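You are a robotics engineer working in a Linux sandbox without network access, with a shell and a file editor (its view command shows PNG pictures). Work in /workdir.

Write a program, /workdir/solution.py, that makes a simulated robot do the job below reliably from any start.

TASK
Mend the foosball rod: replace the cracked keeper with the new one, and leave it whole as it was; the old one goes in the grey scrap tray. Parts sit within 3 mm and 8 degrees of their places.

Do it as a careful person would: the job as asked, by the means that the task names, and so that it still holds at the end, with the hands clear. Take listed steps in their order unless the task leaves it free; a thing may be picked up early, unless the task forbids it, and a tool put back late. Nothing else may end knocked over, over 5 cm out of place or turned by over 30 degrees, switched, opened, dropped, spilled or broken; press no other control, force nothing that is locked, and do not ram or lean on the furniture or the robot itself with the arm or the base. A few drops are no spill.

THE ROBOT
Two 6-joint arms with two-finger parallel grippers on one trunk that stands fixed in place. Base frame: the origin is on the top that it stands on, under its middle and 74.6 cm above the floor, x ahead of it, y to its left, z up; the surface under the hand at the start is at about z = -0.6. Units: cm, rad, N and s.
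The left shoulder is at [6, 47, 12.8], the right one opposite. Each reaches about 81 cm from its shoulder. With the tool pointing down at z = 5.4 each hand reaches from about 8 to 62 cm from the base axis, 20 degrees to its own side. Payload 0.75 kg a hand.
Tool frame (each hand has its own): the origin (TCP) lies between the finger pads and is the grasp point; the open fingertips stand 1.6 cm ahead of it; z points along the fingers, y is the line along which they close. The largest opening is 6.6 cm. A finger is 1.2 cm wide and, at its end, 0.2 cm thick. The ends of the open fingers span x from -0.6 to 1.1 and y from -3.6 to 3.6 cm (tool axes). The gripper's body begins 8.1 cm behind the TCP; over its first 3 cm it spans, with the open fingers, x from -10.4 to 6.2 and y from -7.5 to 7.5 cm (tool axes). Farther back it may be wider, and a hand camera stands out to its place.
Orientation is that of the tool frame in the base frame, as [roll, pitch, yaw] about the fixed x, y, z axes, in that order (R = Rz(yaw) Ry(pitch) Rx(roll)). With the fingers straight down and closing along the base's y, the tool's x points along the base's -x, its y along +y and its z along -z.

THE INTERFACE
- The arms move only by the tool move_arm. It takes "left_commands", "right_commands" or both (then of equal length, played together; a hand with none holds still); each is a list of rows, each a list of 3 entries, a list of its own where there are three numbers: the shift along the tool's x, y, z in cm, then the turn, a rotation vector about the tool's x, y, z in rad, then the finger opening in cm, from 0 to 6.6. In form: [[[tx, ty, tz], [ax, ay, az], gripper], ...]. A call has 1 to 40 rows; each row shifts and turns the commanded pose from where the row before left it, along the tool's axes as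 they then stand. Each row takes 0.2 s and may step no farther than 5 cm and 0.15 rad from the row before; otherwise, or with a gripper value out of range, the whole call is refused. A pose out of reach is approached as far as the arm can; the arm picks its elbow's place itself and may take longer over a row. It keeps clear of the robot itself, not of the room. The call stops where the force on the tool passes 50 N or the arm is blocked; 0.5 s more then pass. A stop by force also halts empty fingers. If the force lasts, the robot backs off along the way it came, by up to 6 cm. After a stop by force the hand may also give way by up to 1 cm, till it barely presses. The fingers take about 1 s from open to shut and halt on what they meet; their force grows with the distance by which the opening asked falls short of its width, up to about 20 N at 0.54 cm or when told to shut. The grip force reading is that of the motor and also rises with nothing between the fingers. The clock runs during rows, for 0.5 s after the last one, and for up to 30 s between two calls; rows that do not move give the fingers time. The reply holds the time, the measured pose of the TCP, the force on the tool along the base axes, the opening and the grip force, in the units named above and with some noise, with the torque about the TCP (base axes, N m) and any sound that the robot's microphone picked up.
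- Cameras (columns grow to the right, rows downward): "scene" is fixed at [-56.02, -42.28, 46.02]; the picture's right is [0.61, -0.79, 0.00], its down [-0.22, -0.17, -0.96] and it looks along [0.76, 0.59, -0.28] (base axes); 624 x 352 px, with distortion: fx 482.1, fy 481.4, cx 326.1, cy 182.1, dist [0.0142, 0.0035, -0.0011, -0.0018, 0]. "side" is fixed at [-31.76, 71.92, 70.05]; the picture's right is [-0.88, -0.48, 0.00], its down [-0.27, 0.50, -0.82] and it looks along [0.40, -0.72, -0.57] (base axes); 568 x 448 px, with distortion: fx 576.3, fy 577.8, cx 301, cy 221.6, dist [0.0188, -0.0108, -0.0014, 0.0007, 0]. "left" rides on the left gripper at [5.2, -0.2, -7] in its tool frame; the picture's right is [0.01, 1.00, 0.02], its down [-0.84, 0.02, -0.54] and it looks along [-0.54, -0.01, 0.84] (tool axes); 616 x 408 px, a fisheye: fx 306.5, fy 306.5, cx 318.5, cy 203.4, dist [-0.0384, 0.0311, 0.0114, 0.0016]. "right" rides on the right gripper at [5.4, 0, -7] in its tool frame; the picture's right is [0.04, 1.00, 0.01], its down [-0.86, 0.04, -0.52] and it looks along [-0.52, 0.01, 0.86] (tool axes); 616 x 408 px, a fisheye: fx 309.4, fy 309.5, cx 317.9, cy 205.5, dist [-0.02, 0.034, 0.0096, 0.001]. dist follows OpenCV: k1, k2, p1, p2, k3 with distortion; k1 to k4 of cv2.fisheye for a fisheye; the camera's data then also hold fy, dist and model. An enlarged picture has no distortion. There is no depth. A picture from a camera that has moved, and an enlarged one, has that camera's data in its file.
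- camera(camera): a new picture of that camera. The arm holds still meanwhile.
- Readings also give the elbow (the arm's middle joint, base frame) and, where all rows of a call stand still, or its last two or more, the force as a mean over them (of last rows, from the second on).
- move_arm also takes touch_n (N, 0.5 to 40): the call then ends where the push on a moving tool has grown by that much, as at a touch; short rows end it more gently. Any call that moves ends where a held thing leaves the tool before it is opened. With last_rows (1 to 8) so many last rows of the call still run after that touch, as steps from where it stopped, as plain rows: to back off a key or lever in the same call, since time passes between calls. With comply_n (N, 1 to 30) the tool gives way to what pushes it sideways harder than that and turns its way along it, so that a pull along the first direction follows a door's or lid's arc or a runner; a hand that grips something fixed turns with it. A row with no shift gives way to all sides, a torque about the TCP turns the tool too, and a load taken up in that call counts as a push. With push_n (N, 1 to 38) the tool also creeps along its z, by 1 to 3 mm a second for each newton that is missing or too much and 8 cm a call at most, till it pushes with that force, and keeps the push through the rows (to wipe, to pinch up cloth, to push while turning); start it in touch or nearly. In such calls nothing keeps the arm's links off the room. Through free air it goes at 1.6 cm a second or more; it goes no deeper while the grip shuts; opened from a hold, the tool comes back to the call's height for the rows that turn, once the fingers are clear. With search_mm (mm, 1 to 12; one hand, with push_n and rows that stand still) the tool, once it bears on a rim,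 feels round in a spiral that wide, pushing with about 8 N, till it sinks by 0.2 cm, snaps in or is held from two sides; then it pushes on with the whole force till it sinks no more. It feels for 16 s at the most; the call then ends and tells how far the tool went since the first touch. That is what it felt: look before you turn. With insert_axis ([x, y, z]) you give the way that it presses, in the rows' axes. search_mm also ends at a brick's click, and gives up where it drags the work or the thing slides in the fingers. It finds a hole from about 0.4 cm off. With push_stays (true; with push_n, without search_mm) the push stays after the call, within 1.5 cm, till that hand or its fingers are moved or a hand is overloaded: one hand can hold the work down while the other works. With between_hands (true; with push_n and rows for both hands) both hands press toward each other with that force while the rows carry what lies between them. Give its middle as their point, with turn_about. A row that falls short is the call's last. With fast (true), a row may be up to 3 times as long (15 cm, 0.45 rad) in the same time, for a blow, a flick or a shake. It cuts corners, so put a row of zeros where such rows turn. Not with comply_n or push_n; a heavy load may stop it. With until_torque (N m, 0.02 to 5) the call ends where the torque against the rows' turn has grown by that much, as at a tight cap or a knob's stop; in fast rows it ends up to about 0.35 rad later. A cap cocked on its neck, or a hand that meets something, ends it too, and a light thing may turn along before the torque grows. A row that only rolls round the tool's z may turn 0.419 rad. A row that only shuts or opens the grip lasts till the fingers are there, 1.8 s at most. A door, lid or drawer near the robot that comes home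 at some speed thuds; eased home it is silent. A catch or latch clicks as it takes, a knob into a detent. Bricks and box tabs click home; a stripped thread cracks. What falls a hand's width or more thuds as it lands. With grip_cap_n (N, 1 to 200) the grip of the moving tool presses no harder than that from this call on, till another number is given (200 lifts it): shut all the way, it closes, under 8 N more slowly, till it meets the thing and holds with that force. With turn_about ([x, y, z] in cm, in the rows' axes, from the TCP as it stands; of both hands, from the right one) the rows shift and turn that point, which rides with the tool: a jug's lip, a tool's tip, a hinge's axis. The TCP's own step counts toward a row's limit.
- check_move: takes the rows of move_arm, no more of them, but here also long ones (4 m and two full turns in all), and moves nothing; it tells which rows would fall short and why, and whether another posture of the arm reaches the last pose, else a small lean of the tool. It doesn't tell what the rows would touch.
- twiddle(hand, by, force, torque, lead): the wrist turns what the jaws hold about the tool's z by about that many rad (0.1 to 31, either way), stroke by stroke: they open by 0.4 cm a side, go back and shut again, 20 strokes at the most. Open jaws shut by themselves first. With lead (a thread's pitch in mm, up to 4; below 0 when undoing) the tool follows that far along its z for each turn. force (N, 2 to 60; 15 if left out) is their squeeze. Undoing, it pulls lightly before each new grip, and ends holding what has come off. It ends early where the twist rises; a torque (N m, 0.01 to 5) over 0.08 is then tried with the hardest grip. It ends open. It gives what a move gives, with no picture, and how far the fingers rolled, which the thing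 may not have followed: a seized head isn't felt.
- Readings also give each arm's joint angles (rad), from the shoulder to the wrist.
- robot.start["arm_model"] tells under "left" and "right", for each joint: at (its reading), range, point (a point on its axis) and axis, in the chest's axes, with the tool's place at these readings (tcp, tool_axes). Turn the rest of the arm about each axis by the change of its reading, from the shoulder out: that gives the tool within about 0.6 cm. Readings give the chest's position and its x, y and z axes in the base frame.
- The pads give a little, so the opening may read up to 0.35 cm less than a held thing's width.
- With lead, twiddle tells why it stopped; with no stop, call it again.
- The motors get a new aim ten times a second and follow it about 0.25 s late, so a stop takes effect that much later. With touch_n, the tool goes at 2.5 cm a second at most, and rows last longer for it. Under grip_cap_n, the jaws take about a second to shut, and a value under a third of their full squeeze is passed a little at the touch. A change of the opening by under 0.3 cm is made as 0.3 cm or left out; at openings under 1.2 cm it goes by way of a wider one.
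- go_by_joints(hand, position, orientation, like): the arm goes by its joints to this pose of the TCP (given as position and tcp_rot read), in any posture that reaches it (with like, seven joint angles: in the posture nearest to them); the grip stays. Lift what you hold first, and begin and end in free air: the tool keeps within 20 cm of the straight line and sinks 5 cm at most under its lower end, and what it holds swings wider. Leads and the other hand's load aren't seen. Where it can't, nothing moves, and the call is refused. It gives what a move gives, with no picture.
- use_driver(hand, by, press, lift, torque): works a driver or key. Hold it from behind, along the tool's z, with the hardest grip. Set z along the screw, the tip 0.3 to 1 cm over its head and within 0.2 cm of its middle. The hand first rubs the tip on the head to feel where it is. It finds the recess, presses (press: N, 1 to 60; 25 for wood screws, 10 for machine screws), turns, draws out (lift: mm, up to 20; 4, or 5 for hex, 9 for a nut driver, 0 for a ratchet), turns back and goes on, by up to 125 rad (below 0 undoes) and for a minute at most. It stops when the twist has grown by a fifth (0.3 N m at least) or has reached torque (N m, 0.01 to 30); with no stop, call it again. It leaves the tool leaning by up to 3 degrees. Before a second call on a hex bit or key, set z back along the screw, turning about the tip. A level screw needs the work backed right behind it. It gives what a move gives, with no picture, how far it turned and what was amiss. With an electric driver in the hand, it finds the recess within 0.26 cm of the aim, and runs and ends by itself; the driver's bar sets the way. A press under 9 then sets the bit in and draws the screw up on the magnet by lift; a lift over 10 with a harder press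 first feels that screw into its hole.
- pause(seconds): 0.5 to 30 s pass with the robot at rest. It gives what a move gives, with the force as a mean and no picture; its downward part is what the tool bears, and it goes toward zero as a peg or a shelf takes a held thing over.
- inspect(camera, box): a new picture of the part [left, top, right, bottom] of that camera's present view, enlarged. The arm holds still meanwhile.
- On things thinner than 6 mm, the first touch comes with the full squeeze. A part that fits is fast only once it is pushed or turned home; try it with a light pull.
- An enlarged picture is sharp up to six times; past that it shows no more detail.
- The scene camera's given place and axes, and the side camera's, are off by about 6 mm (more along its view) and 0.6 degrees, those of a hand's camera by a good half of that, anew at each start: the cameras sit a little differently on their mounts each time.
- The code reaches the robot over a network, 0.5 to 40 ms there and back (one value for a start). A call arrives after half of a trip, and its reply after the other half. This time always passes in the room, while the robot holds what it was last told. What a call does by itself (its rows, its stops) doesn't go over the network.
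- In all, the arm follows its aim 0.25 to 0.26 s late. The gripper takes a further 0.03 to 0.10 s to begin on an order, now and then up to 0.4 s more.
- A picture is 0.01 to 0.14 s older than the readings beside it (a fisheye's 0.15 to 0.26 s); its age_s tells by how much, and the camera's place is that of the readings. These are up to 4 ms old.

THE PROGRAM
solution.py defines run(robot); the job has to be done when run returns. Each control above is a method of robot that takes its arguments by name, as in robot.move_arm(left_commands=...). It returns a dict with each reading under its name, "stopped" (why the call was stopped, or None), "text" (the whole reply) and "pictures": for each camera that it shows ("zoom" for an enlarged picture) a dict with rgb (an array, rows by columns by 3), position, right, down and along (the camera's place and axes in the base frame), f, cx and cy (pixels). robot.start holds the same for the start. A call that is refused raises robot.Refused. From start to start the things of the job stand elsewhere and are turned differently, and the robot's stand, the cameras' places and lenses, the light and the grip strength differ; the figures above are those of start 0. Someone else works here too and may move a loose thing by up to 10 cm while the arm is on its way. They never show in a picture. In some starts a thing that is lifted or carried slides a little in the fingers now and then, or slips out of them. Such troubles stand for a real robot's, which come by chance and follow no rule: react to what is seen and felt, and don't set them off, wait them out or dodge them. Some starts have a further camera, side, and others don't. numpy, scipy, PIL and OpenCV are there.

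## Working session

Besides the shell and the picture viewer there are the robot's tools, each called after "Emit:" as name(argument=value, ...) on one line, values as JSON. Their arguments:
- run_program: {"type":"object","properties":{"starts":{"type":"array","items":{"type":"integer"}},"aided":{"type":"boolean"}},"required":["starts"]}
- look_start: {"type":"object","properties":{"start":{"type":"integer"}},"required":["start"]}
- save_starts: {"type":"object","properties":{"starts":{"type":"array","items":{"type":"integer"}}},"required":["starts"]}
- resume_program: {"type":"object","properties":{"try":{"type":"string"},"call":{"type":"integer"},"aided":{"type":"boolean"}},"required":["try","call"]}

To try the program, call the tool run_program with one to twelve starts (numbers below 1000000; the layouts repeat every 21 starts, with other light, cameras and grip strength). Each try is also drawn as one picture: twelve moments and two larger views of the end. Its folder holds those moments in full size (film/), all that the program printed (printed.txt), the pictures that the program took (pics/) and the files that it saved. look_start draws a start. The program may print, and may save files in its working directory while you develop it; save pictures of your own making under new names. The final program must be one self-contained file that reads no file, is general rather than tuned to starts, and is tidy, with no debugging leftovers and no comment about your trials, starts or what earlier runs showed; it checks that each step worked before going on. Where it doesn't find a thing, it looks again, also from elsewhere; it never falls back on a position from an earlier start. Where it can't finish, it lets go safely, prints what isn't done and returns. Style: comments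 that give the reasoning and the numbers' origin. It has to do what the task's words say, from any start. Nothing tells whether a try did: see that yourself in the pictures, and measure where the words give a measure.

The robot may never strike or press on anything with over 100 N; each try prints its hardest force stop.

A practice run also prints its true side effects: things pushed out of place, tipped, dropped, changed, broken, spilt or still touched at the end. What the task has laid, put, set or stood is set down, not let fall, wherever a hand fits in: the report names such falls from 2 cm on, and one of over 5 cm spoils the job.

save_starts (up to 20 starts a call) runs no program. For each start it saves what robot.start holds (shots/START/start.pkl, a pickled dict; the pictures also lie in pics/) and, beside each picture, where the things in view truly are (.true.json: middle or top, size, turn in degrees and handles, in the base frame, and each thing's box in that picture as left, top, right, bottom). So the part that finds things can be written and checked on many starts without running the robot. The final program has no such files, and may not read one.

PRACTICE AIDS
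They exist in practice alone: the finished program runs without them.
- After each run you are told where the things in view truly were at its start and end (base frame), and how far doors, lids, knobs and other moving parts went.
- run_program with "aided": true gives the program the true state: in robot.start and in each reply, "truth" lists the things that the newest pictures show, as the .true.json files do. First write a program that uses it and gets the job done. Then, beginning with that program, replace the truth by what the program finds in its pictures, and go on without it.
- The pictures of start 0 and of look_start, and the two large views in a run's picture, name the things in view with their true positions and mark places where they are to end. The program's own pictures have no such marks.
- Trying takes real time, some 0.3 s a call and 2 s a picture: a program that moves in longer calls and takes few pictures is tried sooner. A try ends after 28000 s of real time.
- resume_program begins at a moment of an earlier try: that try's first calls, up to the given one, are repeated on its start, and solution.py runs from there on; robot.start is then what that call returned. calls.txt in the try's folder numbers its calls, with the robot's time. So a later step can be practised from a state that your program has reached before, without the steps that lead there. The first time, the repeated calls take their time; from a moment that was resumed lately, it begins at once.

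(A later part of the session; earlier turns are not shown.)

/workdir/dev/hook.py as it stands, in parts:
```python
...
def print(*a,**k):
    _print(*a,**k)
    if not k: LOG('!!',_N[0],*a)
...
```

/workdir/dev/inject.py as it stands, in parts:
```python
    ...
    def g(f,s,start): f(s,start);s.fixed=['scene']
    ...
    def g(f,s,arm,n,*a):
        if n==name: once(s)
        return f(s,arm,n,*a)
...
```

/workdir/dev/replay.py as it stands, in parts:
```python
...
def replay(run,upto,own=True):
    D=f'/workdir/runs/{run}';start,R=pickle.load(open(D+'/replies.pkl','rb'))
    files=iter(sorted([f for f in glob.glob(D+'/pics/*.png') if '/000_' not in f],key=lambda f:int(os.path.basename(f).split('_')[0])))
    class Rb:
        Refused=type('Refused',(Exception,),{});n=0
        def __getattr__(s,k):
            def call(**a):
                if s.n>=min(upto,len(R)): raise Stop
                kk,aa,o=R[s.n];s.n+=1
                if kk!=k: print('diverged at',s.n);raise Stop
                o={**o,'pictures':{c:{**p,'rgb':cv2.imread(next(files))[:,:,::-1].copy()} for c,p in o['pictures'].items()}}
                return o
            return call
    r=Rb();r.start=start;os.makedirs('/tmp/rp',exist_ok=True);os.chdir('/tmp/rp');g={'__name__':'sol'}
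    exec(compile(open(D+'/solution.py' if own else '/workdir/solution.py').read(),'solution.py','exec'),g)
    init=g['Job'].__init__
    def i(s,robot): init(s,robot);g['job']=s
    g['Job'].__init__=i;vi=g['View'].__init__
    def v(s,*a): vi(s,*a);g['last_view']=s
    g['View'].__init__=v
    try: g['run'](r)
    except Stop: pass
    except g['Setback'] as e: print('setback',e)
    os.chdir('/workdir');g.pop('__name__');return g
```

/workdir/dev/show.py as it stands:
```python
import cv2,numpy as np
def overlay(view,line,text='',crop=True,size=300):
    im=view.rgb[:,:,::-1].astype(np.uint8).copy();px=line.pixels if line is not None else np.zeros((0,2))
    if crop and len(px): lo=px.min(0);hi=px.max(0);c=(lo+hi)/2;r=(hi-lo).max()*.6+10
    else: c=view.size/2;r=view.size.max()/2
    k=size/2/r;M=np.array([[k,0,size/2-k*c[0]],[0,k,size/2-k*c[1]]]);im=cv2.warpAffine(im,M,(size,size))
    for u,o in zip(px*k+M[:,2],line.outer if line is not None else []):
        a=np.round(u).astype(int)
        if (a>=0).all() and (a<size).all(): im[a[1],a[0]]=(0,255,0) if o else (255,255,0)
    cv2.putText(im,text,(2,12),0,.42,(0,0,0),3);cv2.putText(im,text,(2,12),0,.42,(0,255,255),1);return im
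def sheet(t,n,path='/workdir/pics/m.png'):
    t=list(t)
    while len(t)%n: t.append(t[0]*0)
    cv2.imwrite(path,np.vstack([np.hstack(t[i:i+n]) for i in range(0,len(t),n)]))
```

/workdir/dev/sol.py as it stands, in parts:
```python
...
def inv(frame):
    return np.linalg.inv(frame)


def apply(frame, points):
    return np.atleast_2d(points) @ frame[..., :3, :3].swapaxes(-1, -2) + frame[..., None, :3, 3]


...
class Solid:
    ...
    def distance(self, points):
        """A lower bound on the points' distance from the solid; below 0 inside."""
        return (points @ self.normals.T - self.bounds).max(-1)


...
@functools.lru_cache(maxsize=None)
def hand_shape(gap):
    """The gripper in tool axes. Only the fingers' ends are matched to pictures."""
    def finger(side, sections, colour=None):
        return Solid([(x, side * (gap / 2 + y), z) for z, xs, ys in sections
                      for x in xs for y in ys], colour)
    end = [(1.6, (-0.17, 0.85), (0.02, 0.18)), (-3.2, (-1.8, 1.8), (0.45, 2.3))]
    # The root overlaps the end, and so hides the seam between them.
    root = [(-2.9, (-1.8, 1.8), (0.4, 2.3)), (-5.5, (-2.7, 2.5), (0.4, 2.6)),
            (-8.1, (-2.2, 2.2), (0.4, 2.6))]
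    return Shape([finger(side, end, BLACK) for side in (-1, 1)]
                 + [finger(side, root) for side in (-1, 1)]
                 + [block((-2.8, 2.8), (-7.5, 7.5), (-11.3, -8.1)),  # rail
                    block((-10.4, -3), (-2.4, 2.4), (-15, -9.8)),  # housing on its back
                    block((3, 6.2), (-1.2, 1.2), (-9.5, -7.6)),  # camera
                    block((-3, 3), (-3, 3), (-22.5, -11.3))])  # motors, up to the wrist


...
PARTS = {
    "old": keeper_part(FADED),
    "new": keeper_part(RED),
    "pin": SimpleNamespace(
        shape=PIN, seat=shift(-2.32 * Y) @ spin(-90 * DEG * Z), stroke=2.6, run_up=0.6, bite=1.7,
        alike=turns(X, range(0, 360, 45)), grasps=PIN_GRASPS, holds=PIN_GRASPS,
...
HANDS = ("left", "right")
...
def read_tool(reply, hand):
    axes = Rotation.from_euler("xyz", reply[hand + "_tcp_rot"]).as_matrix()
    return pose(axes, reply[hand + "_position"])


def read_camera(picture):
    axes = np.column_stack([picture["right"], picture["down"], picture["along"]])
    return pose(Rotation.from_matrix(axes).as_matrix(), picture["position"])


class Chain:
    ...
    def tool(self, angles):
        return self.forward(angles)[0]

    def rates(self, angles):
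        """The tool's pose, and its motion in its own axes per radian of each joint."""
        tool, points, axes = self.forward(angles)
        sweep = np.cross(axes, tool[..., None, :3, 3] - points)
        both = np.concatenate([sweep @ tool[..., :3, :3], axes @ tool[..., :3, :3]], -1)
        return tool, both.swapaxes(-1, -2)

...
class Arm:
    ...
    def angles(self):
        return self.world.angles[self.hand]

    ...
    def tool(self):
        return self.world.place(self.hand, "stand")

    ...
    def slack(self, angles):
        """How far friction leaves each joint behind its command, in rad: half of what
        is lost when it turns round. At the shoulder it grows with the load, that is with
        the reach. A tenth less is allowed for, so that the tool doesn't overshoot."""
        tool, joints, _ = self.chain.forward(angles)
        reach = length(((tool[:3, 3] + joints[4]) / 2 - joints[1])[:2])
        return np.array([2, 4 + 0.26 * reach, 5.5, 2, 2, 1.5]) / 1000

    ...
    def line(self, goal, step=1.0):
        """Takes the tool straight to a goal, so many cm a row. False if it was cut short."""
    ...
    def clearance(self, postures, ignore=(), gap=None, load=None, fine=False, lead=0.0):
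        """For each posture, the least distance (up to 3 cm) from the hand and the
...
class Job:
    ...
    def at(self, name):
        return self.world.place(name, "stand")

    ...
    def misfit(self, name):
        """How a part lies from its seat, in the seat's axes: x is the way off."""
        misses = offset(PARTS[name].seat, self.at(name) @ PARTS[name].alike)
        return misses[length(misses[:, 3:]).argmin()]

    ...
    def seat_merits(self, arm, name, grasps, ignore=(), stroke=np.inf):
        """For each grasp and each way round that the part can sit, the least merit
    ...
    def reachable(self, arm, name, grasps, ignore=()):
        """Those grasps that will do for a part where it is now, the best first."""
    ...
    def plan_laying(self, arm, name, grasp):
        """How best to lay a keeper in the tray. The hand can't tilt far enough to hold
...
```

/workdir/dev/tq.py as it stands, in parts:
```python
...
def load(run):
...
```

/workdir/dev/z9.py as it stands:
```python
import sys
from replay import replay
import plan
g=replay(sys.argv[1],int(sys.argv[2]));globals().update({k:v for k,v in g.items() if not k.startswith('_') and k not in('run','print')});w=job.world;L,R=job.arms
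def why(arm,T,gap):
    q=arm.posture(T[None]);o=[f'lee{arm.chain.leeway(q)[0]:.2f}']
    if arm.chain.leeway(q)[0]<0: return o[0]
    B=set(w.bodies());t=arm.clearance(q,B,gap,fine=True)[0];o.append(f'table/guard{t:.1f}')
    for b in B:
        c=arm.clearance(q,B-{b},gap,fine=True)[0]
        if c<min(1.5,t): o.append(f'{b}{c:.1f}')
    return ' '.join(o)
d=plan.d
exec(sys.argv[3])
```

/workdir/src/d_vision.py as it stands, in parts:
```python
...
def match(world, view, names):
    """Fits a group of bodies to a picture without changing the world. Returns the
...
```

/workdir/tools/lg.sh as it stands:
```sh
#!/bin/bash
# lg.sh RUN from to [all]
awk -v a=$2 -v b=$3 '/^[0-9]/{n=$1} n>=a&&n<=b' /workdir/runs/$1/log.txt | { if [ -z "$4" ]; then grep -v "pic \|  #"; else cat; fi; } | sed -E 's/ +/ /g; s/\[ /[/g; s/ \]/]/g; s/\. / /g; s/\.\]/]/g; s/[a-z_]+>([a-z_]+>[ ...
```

View /workdir/runs/030_start13/film.png

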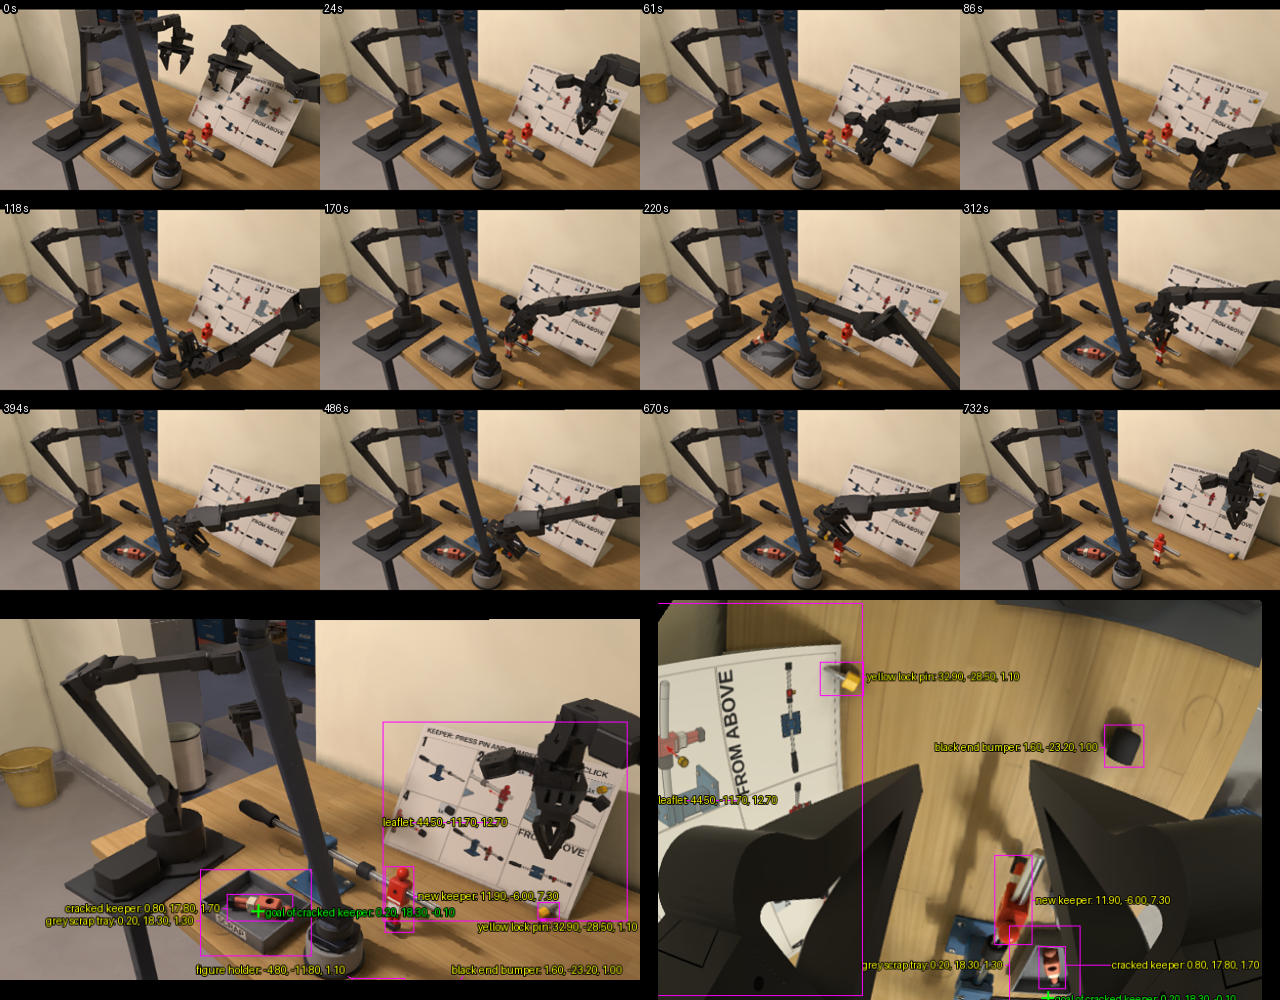

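```bash
cd /workdir && W=125 tools/lg.sh 030_start13 300 352; echo ...; W=200 tools/lg.sh 030_start13 454 462
```

```text
300 t360 r fetch>take>settle 6 p [11.33 -7.46 -8.04] F [7 4 0] g 3.33 0.1
301 t362 r fetch>take>grip 5 p [11.32 -7.47 -8.04] F [4 2 1] g 1.63 32.5
 => check_hold pin [5.03 11.25 -9.08 21.8 5.54 29.94] hand [0.17 -0.01 1] x [0.94 0 -0.34]
303 t364 r fetch>lift 9 p [11.34 -7.51 -5.19] F [1 1 -6] g 1.63 32.8
 => check_hold pin [5.03 11.26 -6.23 -21.83 -6.22 29.81] hand [0.17 -0.01 1.01] x [0.94 0 -0.34]
305 t370 r thread>carry>travel 23 p [0.43 -5.85 3.93] F [7 1 -1] g 1.63 32.5
 => check_hold pin [3.32 0.07 2.96 0.21 0.06 -0.04] hand [0.15 -0.01 1.02] x [0.94 0 -0.33]
309 t372 r put_on>thread 8 p [0.12 -5.18 1.54] F [-1 3 8] g 1.63 33.0
 => check_hold pin [2.65 -0.28 0.59 -0.96 0.19 -0.58] hand [0.15 -0.01 1.02] x [0.94 -0 -0.34]
311 t374 r put_on>thread 6 p [0.35 -5.28 1.2] F [2 9 9] g 1.63 33.0
 => check_hold pin [2.74 -0.06 0.22 -0.56 -0.19 -0.92] hand [0.15 -0.01 1.02] x [0.94 -0 -0.33]
313 t376 r put_on>thread 6 p [0.37 -5.27 1.05] F [3 10 9] g 1.63 33.2
 => check_hold pin [2.75 -0.01 0.11 0.05 0.24 -0.68] hand [0.15 -0.01 1.01] x [0.94 0 -0.33]
317 t378 r put_on>thread 6 p [0.38 -5.25 0.88] F [-7 4 5] g 1.63 33.0
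 => check_hold pin [2.75 -0.04 -0.07 0.18 -0.31 0.8] hand [0.15 -0.01 1.03] x [0.94 -0 -0.33]
319 t380 r put_on>thread 6 p [0.56 -5.2 0.71] F [-4 2 1] g 1.63 33.0
 => check_hold pin [2.7 0.16 -0.27 0.29 0.04 0.81] hand [0.15 -0.01 1.03] x [0.94 -0 -0.33]
321 t382 r thread>press>slide 5 p [0.58 -5.22 0.68] F [-6 -1 1] g 1.63 32.9
322 t384 r thread>press>slide 9 p [0.53 -4.86 0.48] F [-6 -1 -1] g 1.63 32.6
323 t386 r thread>press>slide 5 p [0.6 -4.43 0.24] F [-8 -3 1] g 1.63 33.3
324 t388 r thread>press>slide 5 p [0.69 -4.16 -0.04] F [-9 -4 1] g 1.63 33.4
325 t389 r thread>press>slide 5 p [0.73 -4.07 0.08] F [-8 -5 1] g 1.63 32.8
326 t391 r thread>press>slide 9 p [0.68 -4.02 0.11] F [-9 -10 1] g 1.63 33.2
327 t394 r thread>press>slide 9 p [0.67 -4.02 0.12] F [-10 -15 1] g 1.63 32.6
328 t396 r thread>press>slide 9 p [0.64 -4.02 0.13] F [-8 -19 1] g 1.63 33.4
329 t398 r thread>press>slide 9 p [0.63 -4.04 0.11] F [-7 -21 1] g 1.63 33.7
330 t400 r thread>press>slide>relax 7 p [0.85 -4.29 0.08] F [3 1 -1] g 1.63 32.9
 => check_hold pin [1.78 0.51 -0.85 1.28 0.29 1.9] hand [0.15 -0.01 1.02] x [0.94 0 -0.33]
332 t402 r thread>slide 5 p [1.04 -5.02 -0.39] F [8 3 -1] g 1.63 32.8
333 t404 r thread>slide 5 p [1.2 -5.84 -0.77] F [7 3 -0] g 1.63 33.3
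334 t406 r thread>slide>relax 7 p [1.28 -6.2 -0.84] F [6 3 -0] g 1.63 33.3
 => check_hold pin [3.71 0.93 -1.79 2.27 0.51 3.18] hand [0.15 -0.01 1.02] x [0.94 -0 -0.33]
338 t408 r put_on>thread 8 p [1.04 -6.09 0.04] F [14 3 -9] g 1.63 32.8
 => check_hold pin [3.56 0.65 -0.91 2.36 0.79 2.47] hand [0.15 -0.01 1.03] x [0.94 -0.01 -0.34]
340 t410 r put_on>thread 7 p [0.84 -6.04 0.28] F [21 1 -11] g 1.63 32.5
 => check_hold pin [3.53 0.48 -0.66 2.03 1.2 2.66] hand [0.15 -0 1.02] x [0.94 -0.01 -0.34]
342 t412 r put_on>thread 6 p [0.8 -6.06 0.3] F [26 -0 -14] g 1.63 33.4
 => check_hold pin [3.53 0.42 -0.63 1.65 0.98 1.73] hand [0.15 -0.01 1.02] x [0.94 -0 -0.34]
344 t414 r put_on>thread 6 p [0.63 -6.08 0.28] F [28 -5 -15] g 1.63 33.3
 => check_hold pin [3.56 0.23 -0.64 1.28 0.64 1.7] hand [0.15 -0 1.03] x [0.94 -0.01 -0.34]
348 t416 r put_on>thread 6 p [0.09 -5.28 1.73] F [27 -7 -16] g 1.66 33.3 stopped in row 4 (right hand): the arm was blocked (
 => check_hold pin [2.75 -0.29 0.81 -0.93 -0.63 -0.28] hand [0.16 -0.01 1.01] x [0.94 -0 -0.35]
352 t418 r put_on>thread 6 p [0.91 -5.04 -0.53] F [6 10 12] g 1.63 33.2
...
 => check_hold pin [3.83 1.81 -4.16 5.64 1.21 3.3] hand [0.18 -0 1] x [0.93 -0 -0.38]
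!! 456 Setback: the lock pin doesn't go in.
457 t530 r recover>relax 7 p [2.15 -6.38 -3.21] F [-3 5 5] g 1.63 33.3
 => check_hold pin [4.18 1.5 -4.04 4.94 0.82 3.94] hand [0.19 -0 1] x [0.93 -0 -0.38]
459 t538 r thread>carry>travel 28 p [7.57 -0.8 25.48] F [-1 -0 -3] g 1.63 32.9
!! 460 Setback: row 1 steps farther than a row can; nothing moved.
461 t540 r recover>relax 7 p [7.48 -0.83 25.55] F [-5 -1 4] g 1.63 33.4
 => check_hold pin [-1.49 7.04 24.49 -17.91 -28.75 -19.21] hand [0.19 0 0.99] x [0.92 -0 -0.39]
```

```bash
cd /workdir && python3 - <<'EOF'
import pickle,numpy as np
s,R=pickle.load(open('runs/030_start13/replies.pkl','rb'))
for n in (303,305,309,319,322,324,330,332,334,338,344,348,352,457,459,461,586,588,591,598,605,611): 
    k,a,o=R[n-1-(n>460)]
    if k=='move_arm': print(n,o['right_joint angles'],o['right_wrist_torque'],o['stopped'],[l[:230] for l in o['text'].split('\n') if 'reach' in l])
EOF
W=125 tools/lg.sh 030_start13 585 631
```

```text
303 [1.806, 0.159, 0.0, 2.08, -0.508, 0.969, 1.635] [0.18, 0.1, 0.1] None []
305 [1.726, 0.222, 0.0, 1.691, -0.586, 1.089, 2.107] [-0.16, 0.02, -0.16] None []
309 [1.712, 0.251, 0.0, 1.74, -0.627, 1.007, 2.168] [-0.13, 0.61, -0.05] None []
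319 [1.709, 0.251, 0.0, 1.766, -0.616, 0.984, 2.142] [0.26, 0.31, 0.21] None []
322 [1.702, 0.255, 0.0, 1.766, -0.616, 0.984, 2.129] [0.15, 0.14, 0.1] None []
324 [1.684, 0.257, 0.0, 1.784, -0.613, 0.967, 2.119] [-0.19, -0.07, -0.17] None []
330 [1.684, 0.244, 0.0, 1.796, -0.609, 0.956, 2.098] [-0.08, -0.14, -0.03] None []
332 [1.703, 0.255, 0.0, 1.796, -0.611, 0.962, 2.105] [0.17, 0.12, 0.1] None []
334 [1.731, 0.265, 0.0, 1.796, -0.616, 0.965, 2.131] [0.14, 0.08, 0.11] None []
338 [1.733, 0.265, 0.0, 1.766, -0.614, 1.005, 2.131] [0.7, -0.36, 0.91] None []
344 [1.731, 0.267, 0.0, 1.758, -0.621, 0.998, 2.149] [1.6, -1.61, 2.7] None []
348 [1.712, 0.244, 0.0, 1.745, -0.627, 0.997, 2.171] [0.18, 0.84, 0.17] stopped in row 4 (right hand): the arm was blocked (hand on the robot's body); the commanded pose is now the measured one []
352 [1.716, 0.278, 0.0, 1.77, -0.635, 1.002, 2.15] [0.82, 1.41, 1.05] None []
457 [1.763, 0.314, 0.0, 1.819, -0.682, 0.983, 2.208] [0.08, 0.32, -0.05] None []
459 [1.501, -0.234, 0.0, 1.546, -0.218, 1.326, 2.176] [0.0, 0.04, 0.03] None []
461 [1.501, -0.234, 0.0, 1.546, -0.218, 1.321, 2.18] [-0.2, 0.06, -0.05] None []
586 [1.642, 0.211, 0.0, 1.84, -0.538, 0.838, 2.012] [0.06, 0.12, 0.22] None []
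588 [1.611, 0.175, 0.0, 1.773, -0.508, 0.96, 1.995] [0.17, 0.0, 0.09] None []
591 [1.614, 0.176, 0.0, 1.773, -0.518, 0.969, 1.998] [-0.24, -0.01, -0.16] None []
598 [1.616, 0.178, 0.0, 1.765, -0.524, 0.984, 1.995] [0.03, -0.05, -0.04] None []
605 [1.262, -0.141, 0.0, 2.407, -0.433, 0.962, 1.782] [-0.15, 0.0, -0.02] None []
611 [1.203, 0.106, 0.0, 2.152, -0.613, 1.014, 1.834] [0.16, 0.04, 0.03] None []
 => check_hold pin [1.8 0.09 -0.68 0.6 2.16 1.27] hand [0.19 -0.01 0.98] x [0.98 0 -0.21]
!! 585 Setback: the lock pin doesn't go in.
586 t659 r recover>relax 7 p [0.45 -4.1 0.14] F [-3 -20 -2] g 1.63 32.5
 => check_hold pin [1.75 0.13 -0.77 0.97 2.23 2] hand [0.19 -0.01 0.98] x [0.98 0 -0.22]
588 t663 r thread>carry>travel 14 p [0.66 -2.36 3.33] F [9 1 -2] g 1.63 33.5
!! 588 Setback: the arm was stopped on its way.
589 t665 r recover>relax 7 p [0.76 0.65 3.39] F [-1 -0 2] g 1.63 32.8
 => check_hold pin [-3.05 0.37 2.38 2.46 3.46 -4.3] hand [0.25 -0.01 0.99] x [0.97 0.01 -0.23]
591 t670 r thread>carry>travel 19 p [0.71 -2.25 3.34] F [6 1 -0] g 1.63 33.1
!! 591 Setback: the arm was stopped on its way.
592 t672 r recover>relax 7 p [0.84 0.79 3.36] F [0 -1 1] g 1.63 33.0
 => check_hold pin [-3.16 0.48 2.32 2.77 3.29 -4.1] hand [0.26 -0.01 0.98] x [0.97 0.01 -0.24]
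594 t676 r thread>carry>travel 19 p [0.69 -2.12 3.34] F [7 1 -1] g 1.63 32.7
!! 594 Setback: the arm was stopped on its way.
595 t678 r recover>relax 7 p [0.87 0.97 3.4] F [-1 -0 1] g 1.63 32.8
 => check_hold pin [-3.35 0.52 2.41 3.15 3.86 -4.46] hand [0.26 -0.01 0.98] x [0.97 0.01 -0.24]
598 t683 r thread>carry>travel 19 p [0.7 -2.12 3.47] F [7 1 -1] g 1.63 32.5
!! 598 Setback: the arm was stopped on its way.
599 t685 r recover>relax 7 p [0.91 0.92 3.48] F [-0 -0 1] g 1.63 33.7
 => check_hold pin [-3.3 0.56 2.5 3.27 3.85 -4.12] hand [0.26 -0.01 0.98] x [0.97 0.01 -0.24]
605 t692 r park>carry>travel 28 p [22.83 8.73 -4.26] F [-7 -0 -1] g 1.63 32.7
!! 605 Setback: the arm was stopped on its way.
606 t694 r recover>relax 7 p [24.17 11.15 -3.88] F [1 -0 -6] g 1.63 32.9
 => check_hold pin [-13.53 24.19 -4.9 -21.54 -2.4 -14.3] hand [0.23 -0.01 0.98] x [0.92 -0 -0.38]
611 t699 r park>carry>travel 13 p [16.92 14.68 -4.49] F [5 -2 -0] g 1.63 32.8
!! 611 Setback: the arm was stopped on its way.
612 t700 r recover>relax 7 p [18.34 17.26 -4.14] F [2 -2 -3] g 1.63 33.1
613 t702 r unload>slide 5 p [19.8 19.88 -3.71] F [3 -3 1] g 1.63 33.1
614 t704 r unload>slide 9 p [20.26 20.26 -3.59] F [-2 -0 1] g 1.63 33.1
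615 t707 r unload>slide 9 p [20.38 20.19 -3.65] F [-2 -1 3] g 1.63 32.5
616 t709 r unload>slide 9 p [20.53 20.11 -4.08] F [-3 -1 6] g 1.63 33.2
617 t711 r unload>slide 5 p [20.57 19.99 -4.87] F [-3 -2 6] g 1.63 32.9
618 t712 r unload>slide 5 p [20.54 20.09 -5.88] F [-2 -2 6] g 1.63 33.4
619 t714 r unload>slide 5 p [20.66 20.1 -6.94] F [-2 -2 6] g 1.63 33.0
620 t715 r unload>slide 5 p [20.61 20.16 -7.65] F [-2 -3 7] g 1.63 32.7
621 t717 r unload>slide 5 p [20.67 20.19 -7.96] F [-1 -5 16] g 1.63 33.0
622 t719 r slide>relax 7 p [22.44 22.62 -7.49] F [2 -3 -3] g 1.63 33.4
623 t721 r let_go>grip 5 p [22.5 22.77 -7.43] F [2 -2 -4] g 3.54 0.0
624 t724 r unload>let_go 14 p [21.95 22.36 -0.28] F [0 -0 -5] g 3.54 0.1
 => let_go pin [-25.16 22.64 -8.45 -14.17 8.22 -16.94]
631 t732 r retire>travel 38 p [24.65 7.82 15.66] F [-1 -1 -5] g 3.54 0.1
!! 631 Not done: the lock pin isn't home on the rod; the bumper isn't home on the rod.
cpu 70.25866835400001
```

```bash
cd /workdir/dev && export OMP_NUM_THREADS=1 && python3 - <<'EOF'
import glob,re,collections,numpy as np
D=collections.defaultdict(list)
for f in glob.glob('../runs/0[23]*/log.txt'):
    if f[8:11]<'022' or '030_start13' in f: continue
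    for l in open(f):
        m=re.match(r'(\d+) t\d+ . (\S+) \d+ p .*? F \[(.*?)\]',l)
        if m and not m[2].endswith(('slide','grip')): D['>'.join(m[2].split('>')[-2:])].append((round(np.linalg.norm([float(x) for x in m[3].split()])),f[8:11]+'_'+f[17:-8]+':'+m[1]))
for k,v in sorted(D.items()):
    v.sort();print(k,len(v),v[int(len(v)*.99)][0],*[f'{a} {b}' for a,b in v[-2:]],sep=' | ')
EOF
cat > z14.py <<'EOF'
import sys,pickle,replay as rp,numpy as np,builtins,traceback
for run in sys.argv[1:]:
    out=[];ex=builtins.exec
    def exec2(c,g):
        ex(c,g);A=g['Arm'];m=A.send
        def send(s,*a,**k):
            before=s.lead.copy();r=m(s,*a,**k);o=g['_R'][-1][2];tool,rates=s.chain.rates(s.angles)
            load=np.array([o.get(s.hand+'_mean force',o[s.hand+'_wrist_force']),100*np.array(o[s.hand+'_wrist_torque'])])
            out.append((g['_N'][0],[f.name for f in traceback.extract_stack()[-4:-1]],before,s.lead.copy(),-(load@tool[:3,:3]).ravel()@rates/s.SPRINGS,rates,s.slack(s.angles),s.force));return r
        A.send=send;g['run']=g.get('_run2',g['run']);g['_print']=lambda *a,**k:0
        if run=='030_start13': g['_sc_rightpin']()
    rp.exec=exec2;rp.replay(run,459);pickle.dump(out,open(f'/tmp/lead_{run}.pkl','wb'))
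EOF
(python3 z14.py 028_start300 028_start301 028_start307 & python3 z14.py 030_start13 028_start304 028_start310; wait) 2>&1 | tail -3
```

```text
carry>travel | 551 | 21 | 22 027_14:153 | 22 028_307:167
fetch>lift | 151 | 7 | 7 030_54:325 | 8 022_200:320
fetch>take | 7 | 8 | 7 026_42:168 | 8 026_33:196
park>settle | 121 | 7 | 7 028_309:77 | 7 030_16:137
press_with_tips>settle | 10 | 9 | 8 030_12:372 | 9 027_3:357
press_with_tips>travel | 9 | 13 | 4 030_12:369 | 13 026_31:372
put_on>let_go | 206 | 11 | 11 028_307:377 | 14 027_27:338
put_on>press_with_tips | 5 | 9 | 9 029_12:325 | 9 030_12:381
put_on>thread | 1456 | 34 | 38 026_27:790 | 40 027_27:617
recover | 32 | 15 | 13 026_33:180 | 15 022_204:289
recover>let_go | 24 | 12 | 9 029_33:392 | 12 026_30:170
recover>relax | 142 | 23 | 23 027_27:632 | 24 022_208:180
retire>travel | 809 | 10 | 12 022_202:185 | 12 026_24:408
scrap>settle | 142 | 23 | 23 030_33:190 | 24 023_213:211
set_down>let_go | 170 | 16 | 16 026_29:192 | 23 023_215:185
shift_aside>lift | 11 | 8 | 7 030_10:55 | 8 026_23:369
slide>relax | 977 | 31 | 36 026_27:848 | 36 027_27:619
step>scrap | 75 | 26 | 18 027_8:158 | 26 022_208:178
step>take_off | 5 | 10 | 9 029_8:115 | 10 029_12:113
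take>settle | 1117 | 17 | 23 026_21:370 | 25 026_21:304
take>travel | 517 | 17 | 18 026_42:108 | 19 028_305:127
take_off>lift | 218 | 7 | 7 030_17:119 | 7 030_17:163
unload>let_go | 1 | 6 | 6 026_29:335
```

```bash
cd /workdir/dev && ls /tmp/lead_* && python3 - <<'EOF'
import pickle,glob,numpy as np
np.set_printoptions(precision=1,suppress=True,linewidth=200)
for f in sorted(glob.glob('/tmp/lead_*.pkl')):
    o=pickle.load(open(f,'rb'))
    e=np.array([np.linalg.norm((r@(l-t))[:3]) for n,c,b,l,t,r,s,F in o]);L=np.array([np.linalg.norm((r@l)[:3]) for n,c,b,l,t,r,s,F in o]);T=np.array([np.linalg.norm((r@t)[:3]) for n,c,b,l,t,r,s,F in o])
    print(f[10:-4],len(o),'err',np.percentile(e,[50,90,99,100]),'lead',np.percentile(L,[50,90,100]),'tension',np.percentile(T,[50,90,100]))
    for i in np.argsort(-e)[:3]: print('   ',o[i][0],o[i][1],round(e[i],1),'lead',1000*o[i][3],'ten',1000*o[i][4],'slack',1000*o[i][6],o[i][7])
EOF
```

```text
/tmp/lead_028_start300.pkl
/tmp/lead_028_start301.pkl
/tmp/lead_028_start304.pkl
/tmp/lead_028_start307.pkl
/tmp/lead_028_start310.pkl
/tmp/lead_030_start13.pkl
028_start300 175 err [0.7 1.3 2.4 2.6] lead [0.5 1.2 3.1] tension [0.7 1.3 4.2]
    181 ['let_go', 'line', 'play'] 2.6 lead [ -4.3 -38.2   6.8 -11.2 -10.5   7.2] ten [-0.6 -2.1  9.8 -0.5 19.4  0.5] slack [ 2.  18.1  5.5  2.   2.   1.5] [-12.6  -1.3  -1.5]
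    178 ['scrap', 'set_down', 'slide'] 2.6 lead [-1.5 21.4  8.6  0.1 -8.8  1.7] ten [ 1.5 56.1 12.6  1.6  9.8  7.8] slack [ 2.  18.9  5.5  2.   2.   1.5] [0.6 0.3 9.4]
    175 ['settle', 'line', 'play'] 2.4 lead [  2.4 -24.7   3.6   2.   -4.6   4.3] ten [ 3.6  1.9 11.6  0.6 23.2  2.3] slack [ 2.  19.1  5.5  2.   2.   1.5] [-17.   -0.5  -0.2]
028_start301 178 err [0.7 1.1 2.  3.6] lead [0.5 1.1 2.4] tension [0.6 1.3 3.2]
    193 ['carry', 'travel', 'play'] 3.6 lead [-1.1 26.4 -3.5  1.6  2.2  5.4] ten [ -6.  -17.5 -12.7   1.4 -26.1   3.3] slack [ 2.  19.8  5.5  2.   2.   1.5] [17.   0.8 -2.8]
    210 ['let_go', 'line', 'play'] 2.4 lead [ -2.6 -33.    1.6   4.3   6.1  -6.2] ten [ 2.5 -2.8  9.8 -1.  20.6  2. ] slack [ 2.  18.6  5.5  2.   2.   1.5] [-13.5  -1.4  -2.2]
    184 ['carry', 'travel', 'play'] 1.9 lead [  2.6 -23.1  -4.1  -2.5   6.   -1.8] ten [ 5.6 -4.9  9.1 -0.6 16.8 -4.1] slack [ 2.  19.2  5.5  2.   2.   1.5] [-14.9  -0.9  -1.4]
028_start304 191 err [0.5 1.3 2.2 3.1] lead [0.4 1.3 3.7] tension [0.6 1.4 4.8]
    199 ['carry', 'travel', 'play'] 3.1 lead [ -1.4 -36.3   8.2   0.1   4.8  -6.8] ten [ 8.7  5.6 12.9 -0.2 31.2 -0.9] slack [ 2.  19.2  5.5  2.   2.   1.5] [-20.6  -1.    1.1]
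    223 ['set_down', 'slide', 'relax'] 2.4 lead [-0.4  8.   4.2 -1.7  0.6 -3.7] ten [-1.5 43.6  9.2 -3.8  4.5 -2.8] slack [ 2.  18.3  5.5  2.   2.   1.5] [ 0.6 -0.2  8.2]
    208 ['carry', 'travel', 'play'] 2.2 lead [  1.  -25.5  18.6   4.5 -14.3  -5.1] ten [ 4.6  5.9 12.9  0.4 29.2 -3.8] slack [ 2.  19.2  5.5  2.   2.   1.5] [-19.4  -3.    1.1]
028_start307 188 err [0.6 1.2 2.5 3.1] lead [0.4 1.1 3.1] tension [0.7 1.4 4. ]
    167 ['carry', 'travel', 'play'] 3.1 lead [  4.3 -46.9  45.5  -1.4 -20.7  10.5] ten [ 3.  13.7 13.8  1.4 33.9  2.2] slack [ 2.  19.7  5.5  2.   2.   1.5] [-22.1  -4.    1.7]
    175 ['settle', 'line', 'play'] 2.7 lead [  2.8 -20.8   7.2   4.9  -3.4  -8.5] ten [ 3.1 10.8 14.   0.8 30.9 -0.8] slack [ 2.  19.6  5.5  2.   2.   1.5] [-20.6  -3.7   0.1]
    182 ['let_go', 'line', 'play'] 2.5 lead [  0.7 -34.2  11.8  -2.   -9.7   7. ] ten [-0.9  2.8 11.3 -0.9 22.7  3.3] slack [ 2.  18.3  5.5  2.   2.   1.5] [-13.5  -2.7  -1.1]
028_start310 176 err [0.4 0.9 2.5 3. ] lead [0.4 1.2 2.6] tension [0.5 1.4 3.5]
    176 ['settle', 'line', 'play'] 3.0 lead [  0.7 -23.5  -4.3   7.7  -3.3  -1.6] ten [ 2.5  8.9 12.5  1.6 32.3  0.9] slack [ 2.  19.6  5.5  2.   2.   1.5] [-21.3  -3.3   1.5]
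    184 ['set_down', 'slide', 'relax'] 2.6 lead [-1.   8.2  4.8  1.  -2.  -0.8] ten [-1.  43.5 12.8 -1.9 10.9  0. ] slack [ 2.  18.7  5.5  2.   2.   1.5] [-4.5 -0.9  7.3]
    178 ['settle', 'line', 'play'] 2.5 lead [ -1.3  -9.6 -17.4   0.4   9.5  -1.6] ten [-2.   6.7 12.3 -0.6 28.5 -0. ] slack [ 2.  19.5  5.5  2.   2.   1.5] [-19.2  -3.9   0.2]
030_start13 216 err [0.8 2.  3.3 4.2] lead [0.6 2.  5.5] tension [0.8 2.9 5.5]
    203 ['set_down', 'slide', 'relax'] 4.2 lead [ 1.1 10.8 -0.7 -1.   3.9  0.5] ten [ 2.1 61.8 19.3 -4.5 19.  -1.2] slack [ 2.  19.1  5.5  2.   2.   1.5] [-8.8 -1.2  9.5]
    352 ['thread', 'line', 'play'] 3.6 lead [ 7.3 -5.6 -9.4 -2.6 -4.8 28.1] ten [26.6 56.5  7.4 13.5 -3.2 11.3] slack [ 2.  15.1  5.5  2.   2.   1.5] [ 5.6 10.4 12.5]
    202 ['scrap', 'set_down', 'slide'] 3.4 lead [  1.   25.    7.5   6.4  -1.5 -10. ] ten [ 3.4 68.6 18.7 -3.6 16.3 -7.2] slack [ 2.  19.1  5.5  2.   2.   1.5] [-5.7 -0.5 11. ]
```

```bash
cd /workdir/dev && export OMP_NUM_THREADS=1 && cat > z15.py <<'EOF'
import sys,pickle,replay as rp,numpy as np,builtins
run=sys.argv[1];C=eval(sys.argv[2]);ex=builtins.exec
def exec2(c,g):
    ex(c,g);A=g['Arm'];m=A.send
    def send(s,*a,**k):
        r=m(s,*a,**k)
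        if g['_N'][0] in C:
            sk=g['hand_shape'](round(s.gap,1)).skin;t=[]
            for q in (s.angles,s.angles+s.world.offsets[s.hand]):
                P=g['apply'](s.chain.tool(q),sk);D=np.array([x.distance(P) for x in g['POST'].solids]);i,j=np.unravel_index(D.argmin(),D.shape);t+=[round(D.min(),2),i,sk[j].round(1)]
            print(g['_N'][0],'read',*t[:3],'true',*t[3:],'clear',s.clearance(s.angles[None],['pin'],fine=True).round(2),s.force.round())
        return r
    A.send=send;g['run']=g.get('_run2',g['run']);g['_print']=lambda *a,**k:0
    if len(sys.argv)>3: g['_sc_rightpin']()
rp.exec=exec2;rp.replay(run,max(C))
EOF
python3 z15.py 030_start13 "[305,309,311,313,319,324,330,334,338,344,348]" r; cd ..; W=135 tools/lg.sh 030_start33 110 128; grep '!!' runs/030_start{12,33,54,16}/log.txt | grep Setb
```

```text
305 read 1.21 3 [ 6.2  1.2 -8.6] true 0.63 3 [ 6.2  0.4 -7.6] clear [1.13] [ 7.  1. -1.]
309 read 0.91 3 [ 6.2  1.2 -8.6] true 0.41 3 [ 6.2  0.4 -7.6] clear [0.91] [-1.  3.  8.]
311 read 0.87 3 [ 6.2  1.2 -7.6] true 0.3 3 [ 6.2  0.4 -7.6] clear [0.8] [2. 9. 9.]
313 read 0.82 3 [ 6.2  1.2 -7.6] true 0.26 3 [ 6.2  1.2 -7.6] clear [0.76] [ 3. 10.  9.]
319 read 1.01 3 [ 6.2  1.2 -7.6] true 0.27 3 [ 6.2  1.2 -7.6] clear [0.77] [-4.  2.  1.]
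324 read 1.66 3 [ 6.2  1.2 -7.6] true 1.01 3 [ 6.2  1.2 -7.6] clear [1.51] [-9. -4.  1.]
330 read 1.81 3 [ 6.2  1.2 -7.6] true 0.98 3 [ 6.2  1.2 -7.6] clear [1.48] [ 3.  1. -1.]
334 read 0.82 3 [ 6.2  1.2 -7.6] true -0.16 3 [ 6.2  1.2 -7.6] clear [0.34] [ 6.  3. -0.]
338 read 0.56 3 [ 6.2  1.2 -7.6] true -0.43 3 [ 6.2  1.2 -7.6] clear [0.07] [14.  3. -9.]
344 read 0.23 3 [ 6.2  1.2 -7.6] true -0.65 3 [ 6.2  1.2 -7.6] clear [-0.15] [ 28.  -5. -15.]
348 read 0.94 3 [ 6.2  1.2 -8.6] true 0.46 3 [ 6.2  1.2 -7.6] clear [0.94] [ 27.  -7. -16.]
110 t118 l take_off>slide 5 p [-0.46 -3.08 0.14] F [10 6 -5] g 1.67 20.1
111 t120 l take_off>slide 9 p [-0.48 -3.08 0.14] F [9 10 -4] g 1.67 20.4
112 t123 l take_off>slide 9 p [-0.49 -3.15 0.17] F [11 14 -4] g 1.67 19.4
113 t125 l take_off>slide 9 p [-0.49 -3.29 0.15] F [4 16 -4] g 1.67 20.2
114 t127 l take_off>slide 5 p [-0.08 -5.62 0.08] F [4 6 -4] g 1.67 19.8 heard: pop
115 t128 l take_off>slide 5 p [-0.35 -5.7 0.01] F [4 7 -3] g 1.67 19.7
116 t129 l take_off>slide 9 p [-0.38 -5.76 0.06] F [4 7 -1] g 1.67 19.7 left hand out of reach, approached as far as the arm can: row 2
117 t131 l slide>relax 7 p [-0.41 -5.71 0.03] F [-1 1 -1] g 1.67 19.8
 => check_hold pin [2.6 -0 -0.12 -0.32 1.68 3.12] hand [0.53 0 0.67] x [-0.96 -0 -0.28]
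121 t133 l take_off>slide 5 p [-0.42 -5.7 0.17] F [4 4 -2] g 1.67 19.7
122 t135 l take_off>slide 9 p [-0.47 -5.83 0.03] F [1 5 -4] g 1.67 20.0
123 t137 l take_off>slide 5 p [-0.48 -5.84 0.06] F [2 7 -3] g 1.67 19.5
124 t138 l take_off>slide 9 p [-0.48 -5.84 0.06] F [2 6 -1] g 1.67 20.1 left hand out of reach, approached as far as the arm can: row 1
125 t140 l slide>relax 7 p [-0.52 -5.81 0.05] F [7 1 -6] g 1.67 20.1
 => check_hold pin [2.72 -0.1 -0.1 -0.47 2.15 3.32] hand [0.53 -0 0.68] x [-0.96 -0 -0.28]
!! 128 Setback: the lock pin didn't come off.
runs/030_start12/log.txt:!! 193 Setback: the cracked keeper needs a better grip.
runs/030_start12/log.txt:!! 365 Setback: the lock pin isn't home.
runs/030_start33/log.txt:!! 128 Setback: the lock pin didn't come off.
runs/030_start54/log.txt:!! 124 Setback: the lock pin didn't come off.
runs/030_start54/log.txt:!! 189 Setback: the cracked keeper needs a better grip.
runs/030_start16/log.txt:!! 211 Setback: the cracked keeper doesn't get down to its place.
```

```bash
cd /workdir/dev && export OMP_NUM_THREADS=1 && cat > z16.py <<'EOF'
import pickle,cv2,numpy as np
from sol import *
from show import sheet
t=[]
for n,cam in ((0,'side'),(0,'scene'),(3,'side'),(5,'scene')):
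    s=pickle.load(open(f'/workdir/shots/{n}/start.pkl','rb'))
    if cam not in s['pictures']: continue
    p=s['pictures'][cam];C=read_camera(p)
    for h in HANDS:
        T=inv(C)@read_tool(s,h);pr=lambda P:(lambda Q:Q[:,:2]/Q[:,2:]*p['f']+(p['cx'],p['cy']))(apply(T,P))
        c=pr([(2,0,-8)])[0];K=4;o=(c-50).astype(int)
        if (c<5).any() or c[0]>p['rgb'].shape[1]-5: continue
        im=cv2.warpAffine(p['rgb'][:,:,::-1].copy(),np.float32([[K,0,-K*o[0]],[0,K,-K*o[1]]]),(400,400),flags=cv2.INTER_CUBIC);im=(255*(im/255)**.55).astype(np.uint8)
        for k,so in enumerate(hand_shape(6.6).solids):
            if k in(0,1,4,6):
                for e in so.edges: a,b=((pr(e[:2])-o)*K).astype(int);cv2.line(im,tuple(a),tuple(b),(0,255,0) if k==6 else (255,128,0),1)
        t.append(im)
sheet(t[:6],3)
EOF
python3 z16.py
```

```text
(no output)
```

View /workdir/pics/m.png

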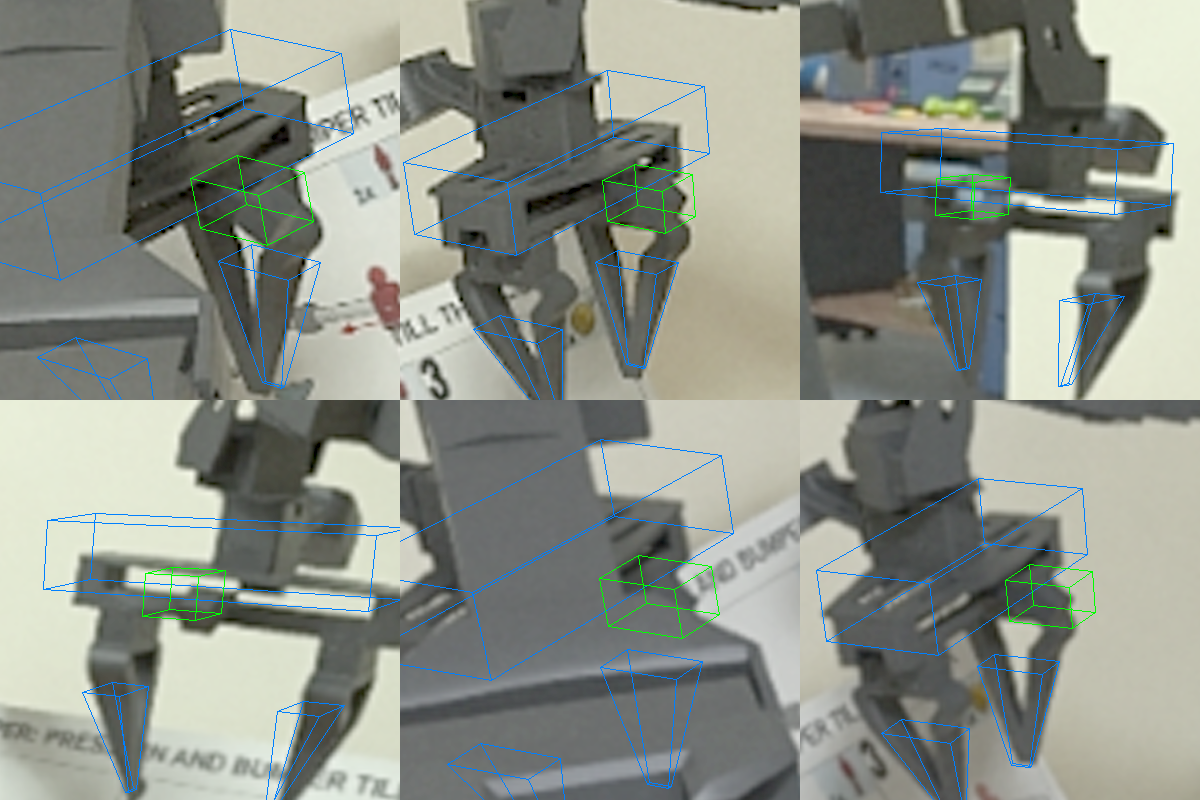

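```bash
cd /workdir/dev && export OMP_NUM_THREADS=1 && cat > /tmp/q.py <<'EOF'
G,M=job.reachable(R,'old',PARTS['old'].grasps);S=job.seat_merits(R,'old',G);print(job.misfit('old').round(2),job.at('old')[:3,0].round(2))
for gr,m,s in zip(G,M,S):
    T=job.at('old')@gr;print('z',T[:3,2].round(2),'x',T[:3,0].round(2),round(m,2),s.round(2),round(job.plan_laying(R,'old',gr)[0],2))
EOF
sed -i "s/^    init=g\['Job'\].__init__/    g['run']=g.get('_run2',g['run']);init=g['Job'].__init__/" replay.py; grep -n "r .*take_mounted>take>\(grip\|travel\)" ../runs/030_start12/log.txt | cut -c1-110; python3 z9.py 030_start12 128 "$(cat /tmp/q.py)"; cd ..; W=135 tools/lg.sh 030_start12 352 365; W=135 tools/lg.sh 030_start16 204 218
```

```text
187:46 t35 r step>put_by>take_off>take_mounted>take>grip 5 p [21.26 12.22 15.01] F [-6.  2.  4.] g 4.8 0.1
188:47 t39 r step>put_by>take_off>take_mounted>take>travel 15 p [13.72  0.07  7.28] F [-1.  0.  4.] g 4.8 0.1
213:57 t46 r step>put_by>take_off>take_mounted>take>grip 5 p [12.37  0.01  0.56] F [3. 0. 8.] g 3.07 22.2
365:138 t166 r step>take_off>take_mounted>take>grip 5 p [21.39 12.39 14.77] F [ 5. -2. -5.] g 4.56 0.0
366:139 t170 r step>take_off>take_mounted>take>travel 20 p [1.02 0.19 7.11] F [ 8.  2. -2.] g 4.56 0.0
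389:150 t179 r step>take_off>take_mounted>take>grip 5 p [-0.02  0.09  0.5 ] F [-1.  0.  9.] g 2.79 21.3
[-0.  0. -0. -0. -0.  0.] [1. 0. 0.]
z [-0.5  -0.   -0.87] x [ 0.87  0.   -0.5 ] 0.83 [  0.48 -18.  ] -1.58
z [-0.5  -0.   -0.87] x [-0.87 -0.    0.5 ] 0.73 [  0.48 -18.  ] -1.61
z [-0.34 -0.   -0.94] x [ 0.94  0.   -0.34] 0.67 [ 0.49 -0.74] -1.37
z [-0.34 -0.   -0.94] x [-0.94 -0.    0.34] 0.67 [ 0.38 -0.99] -1.36
z [-0.64 -0.   -0.77] x [ 0.77  0.   -0.64] 0.61 [  0.3 -18. ] -1.45
z [-0.17 -0.   -0.99] x [ 0.99  0.   -0.17] 0.58 [0.49 0.2 ] -1.3
z [-0.17 -0.   -0.99] x [-0.99 -0.    0.17] 0.46 [0.33 0.26] -1.46
z [-0.64 -0.   -0.77] x [-0.77 -0.    0.64] 0.45 [  0.3 -18. ] -1.64
z [ 0. -0. -1.] x [1. 0. 0.] 0.44 [0.49 0.21] -1.45
z [ 0. -0. -1.] x [-1. -0. -0.] 0.28 [0.3  0.35] -1.45
z [ 0.18 -0.   -0.98] x [0.98 0.   0.18] 0.25 [0.26 0.23] -1.46
z [ 0.18 -0.   -0.98] x [-0.98 -0.   -0.18] 0.22 [0.28 0.35] -1.3
352 t404 l thread>press>slide 5 p [-0.21 -4.11 0.51] F [-10 -6 -1] g 1.67 21.7
353 t406 l thread>press>slide 9 p [-0.23 -3.73 0.52] F [-0 -6 -4] g 1.67 21.8 left hand out of reach, approached as far as the arm can:
354 t406 l thread>press>slide 5 p [-0.24 -3.68 0.51] F [2 -7 -0] g 1.67 21.8 left hand out of reach, approached as far as the arm can: 
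355 t408 l thread>press>slide>relax 7 p [-0.24 -3.65 0.48] F [-5 1 -3] g 1.67 21.7
 => check_hold pin [0.81 -0.02 -0.02 -0.13 -0.04 -0.55] hand [0.42 -0 0.63] x [-0.99 -0 -0.17]
357 t410 l press>slide 5 p [-0.22 -3.64 0.45] F [-13 -4 6] g 1.67 21.6
358 t412 l press>slide 9 p [-0.22 -3.55 0.44] F [-11 -7 4] g 1.67 22.1 left hand out of reach, approached as far as the arm can: row 6 
359 t414 l press>slide>relax 7 p [-0.23 -3.55 0.44] F [2 1 0] g 1.67 21.7
 => check_hold pin [0.7 -0 -0.06 -0.63 0.97 -0.33] hand [0.42 -0 0.62] x [-0.99 -0 -0.15]
361 t416 l let_go>grip 5 p [-0.22 -3.64 0.4] F [-0 -1 1] g 3.47 0.1
362 t419 l put_on>let_go 14 p [-3.06 -4.83 6.1] F [2 1 -5] g 3.47 0.0
 => let_go pin [0.7 0 -0.06 -0.32 0.21 0.03]
!! 365 Setback: the lock pin isn't home.
 => stayed tray [-18.41 -14.86 -9.99 2.14 0.35 -178.47]
207 t228 r scrap>settle 8 p [-19.05 -14.97 2.61] F [-20 -3 2] g 2.73 33.2
208 t230 r scrap>settle 9 p [-18.97 -15.2 -1.25] F [-21 -4 1] g 2.73 33.3
209 t234 r step>scrap 17 p [-15.75 -14.3 -5.58] F [-0 -0 9] g 2.73 32.9
210 t236 r set_down>slide 5 p [-15.78 -14.29 -5.65] F [-1 -0 9] g 2.73 33.1
211 t237 r set_down>slide>relax 7 p [-15.74 -14.28 -5.63] F [2 0 4] g 2.73 32.6
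!! 211 Setback: the cracked keeper doesn't get down to its place.
212 t239 r recover>relax 7 p [-15.69 -14.24 -5.57] F [6 1 4] g 2.73 32.9
 => stayed tray [-18.42 -14.9 -9.96 2.02 0.44 -178.28]
 => check_hold old [-15.38 -14.19 -6.37 -8.91 76.32 11.35] hand [0.57 0 0.59] x [0.61 0 0.8]
217 t244 r carry>travel 17 p [-16.56 -13.57 -0.31] F [13 1 -2] g 2.73 32.6
```

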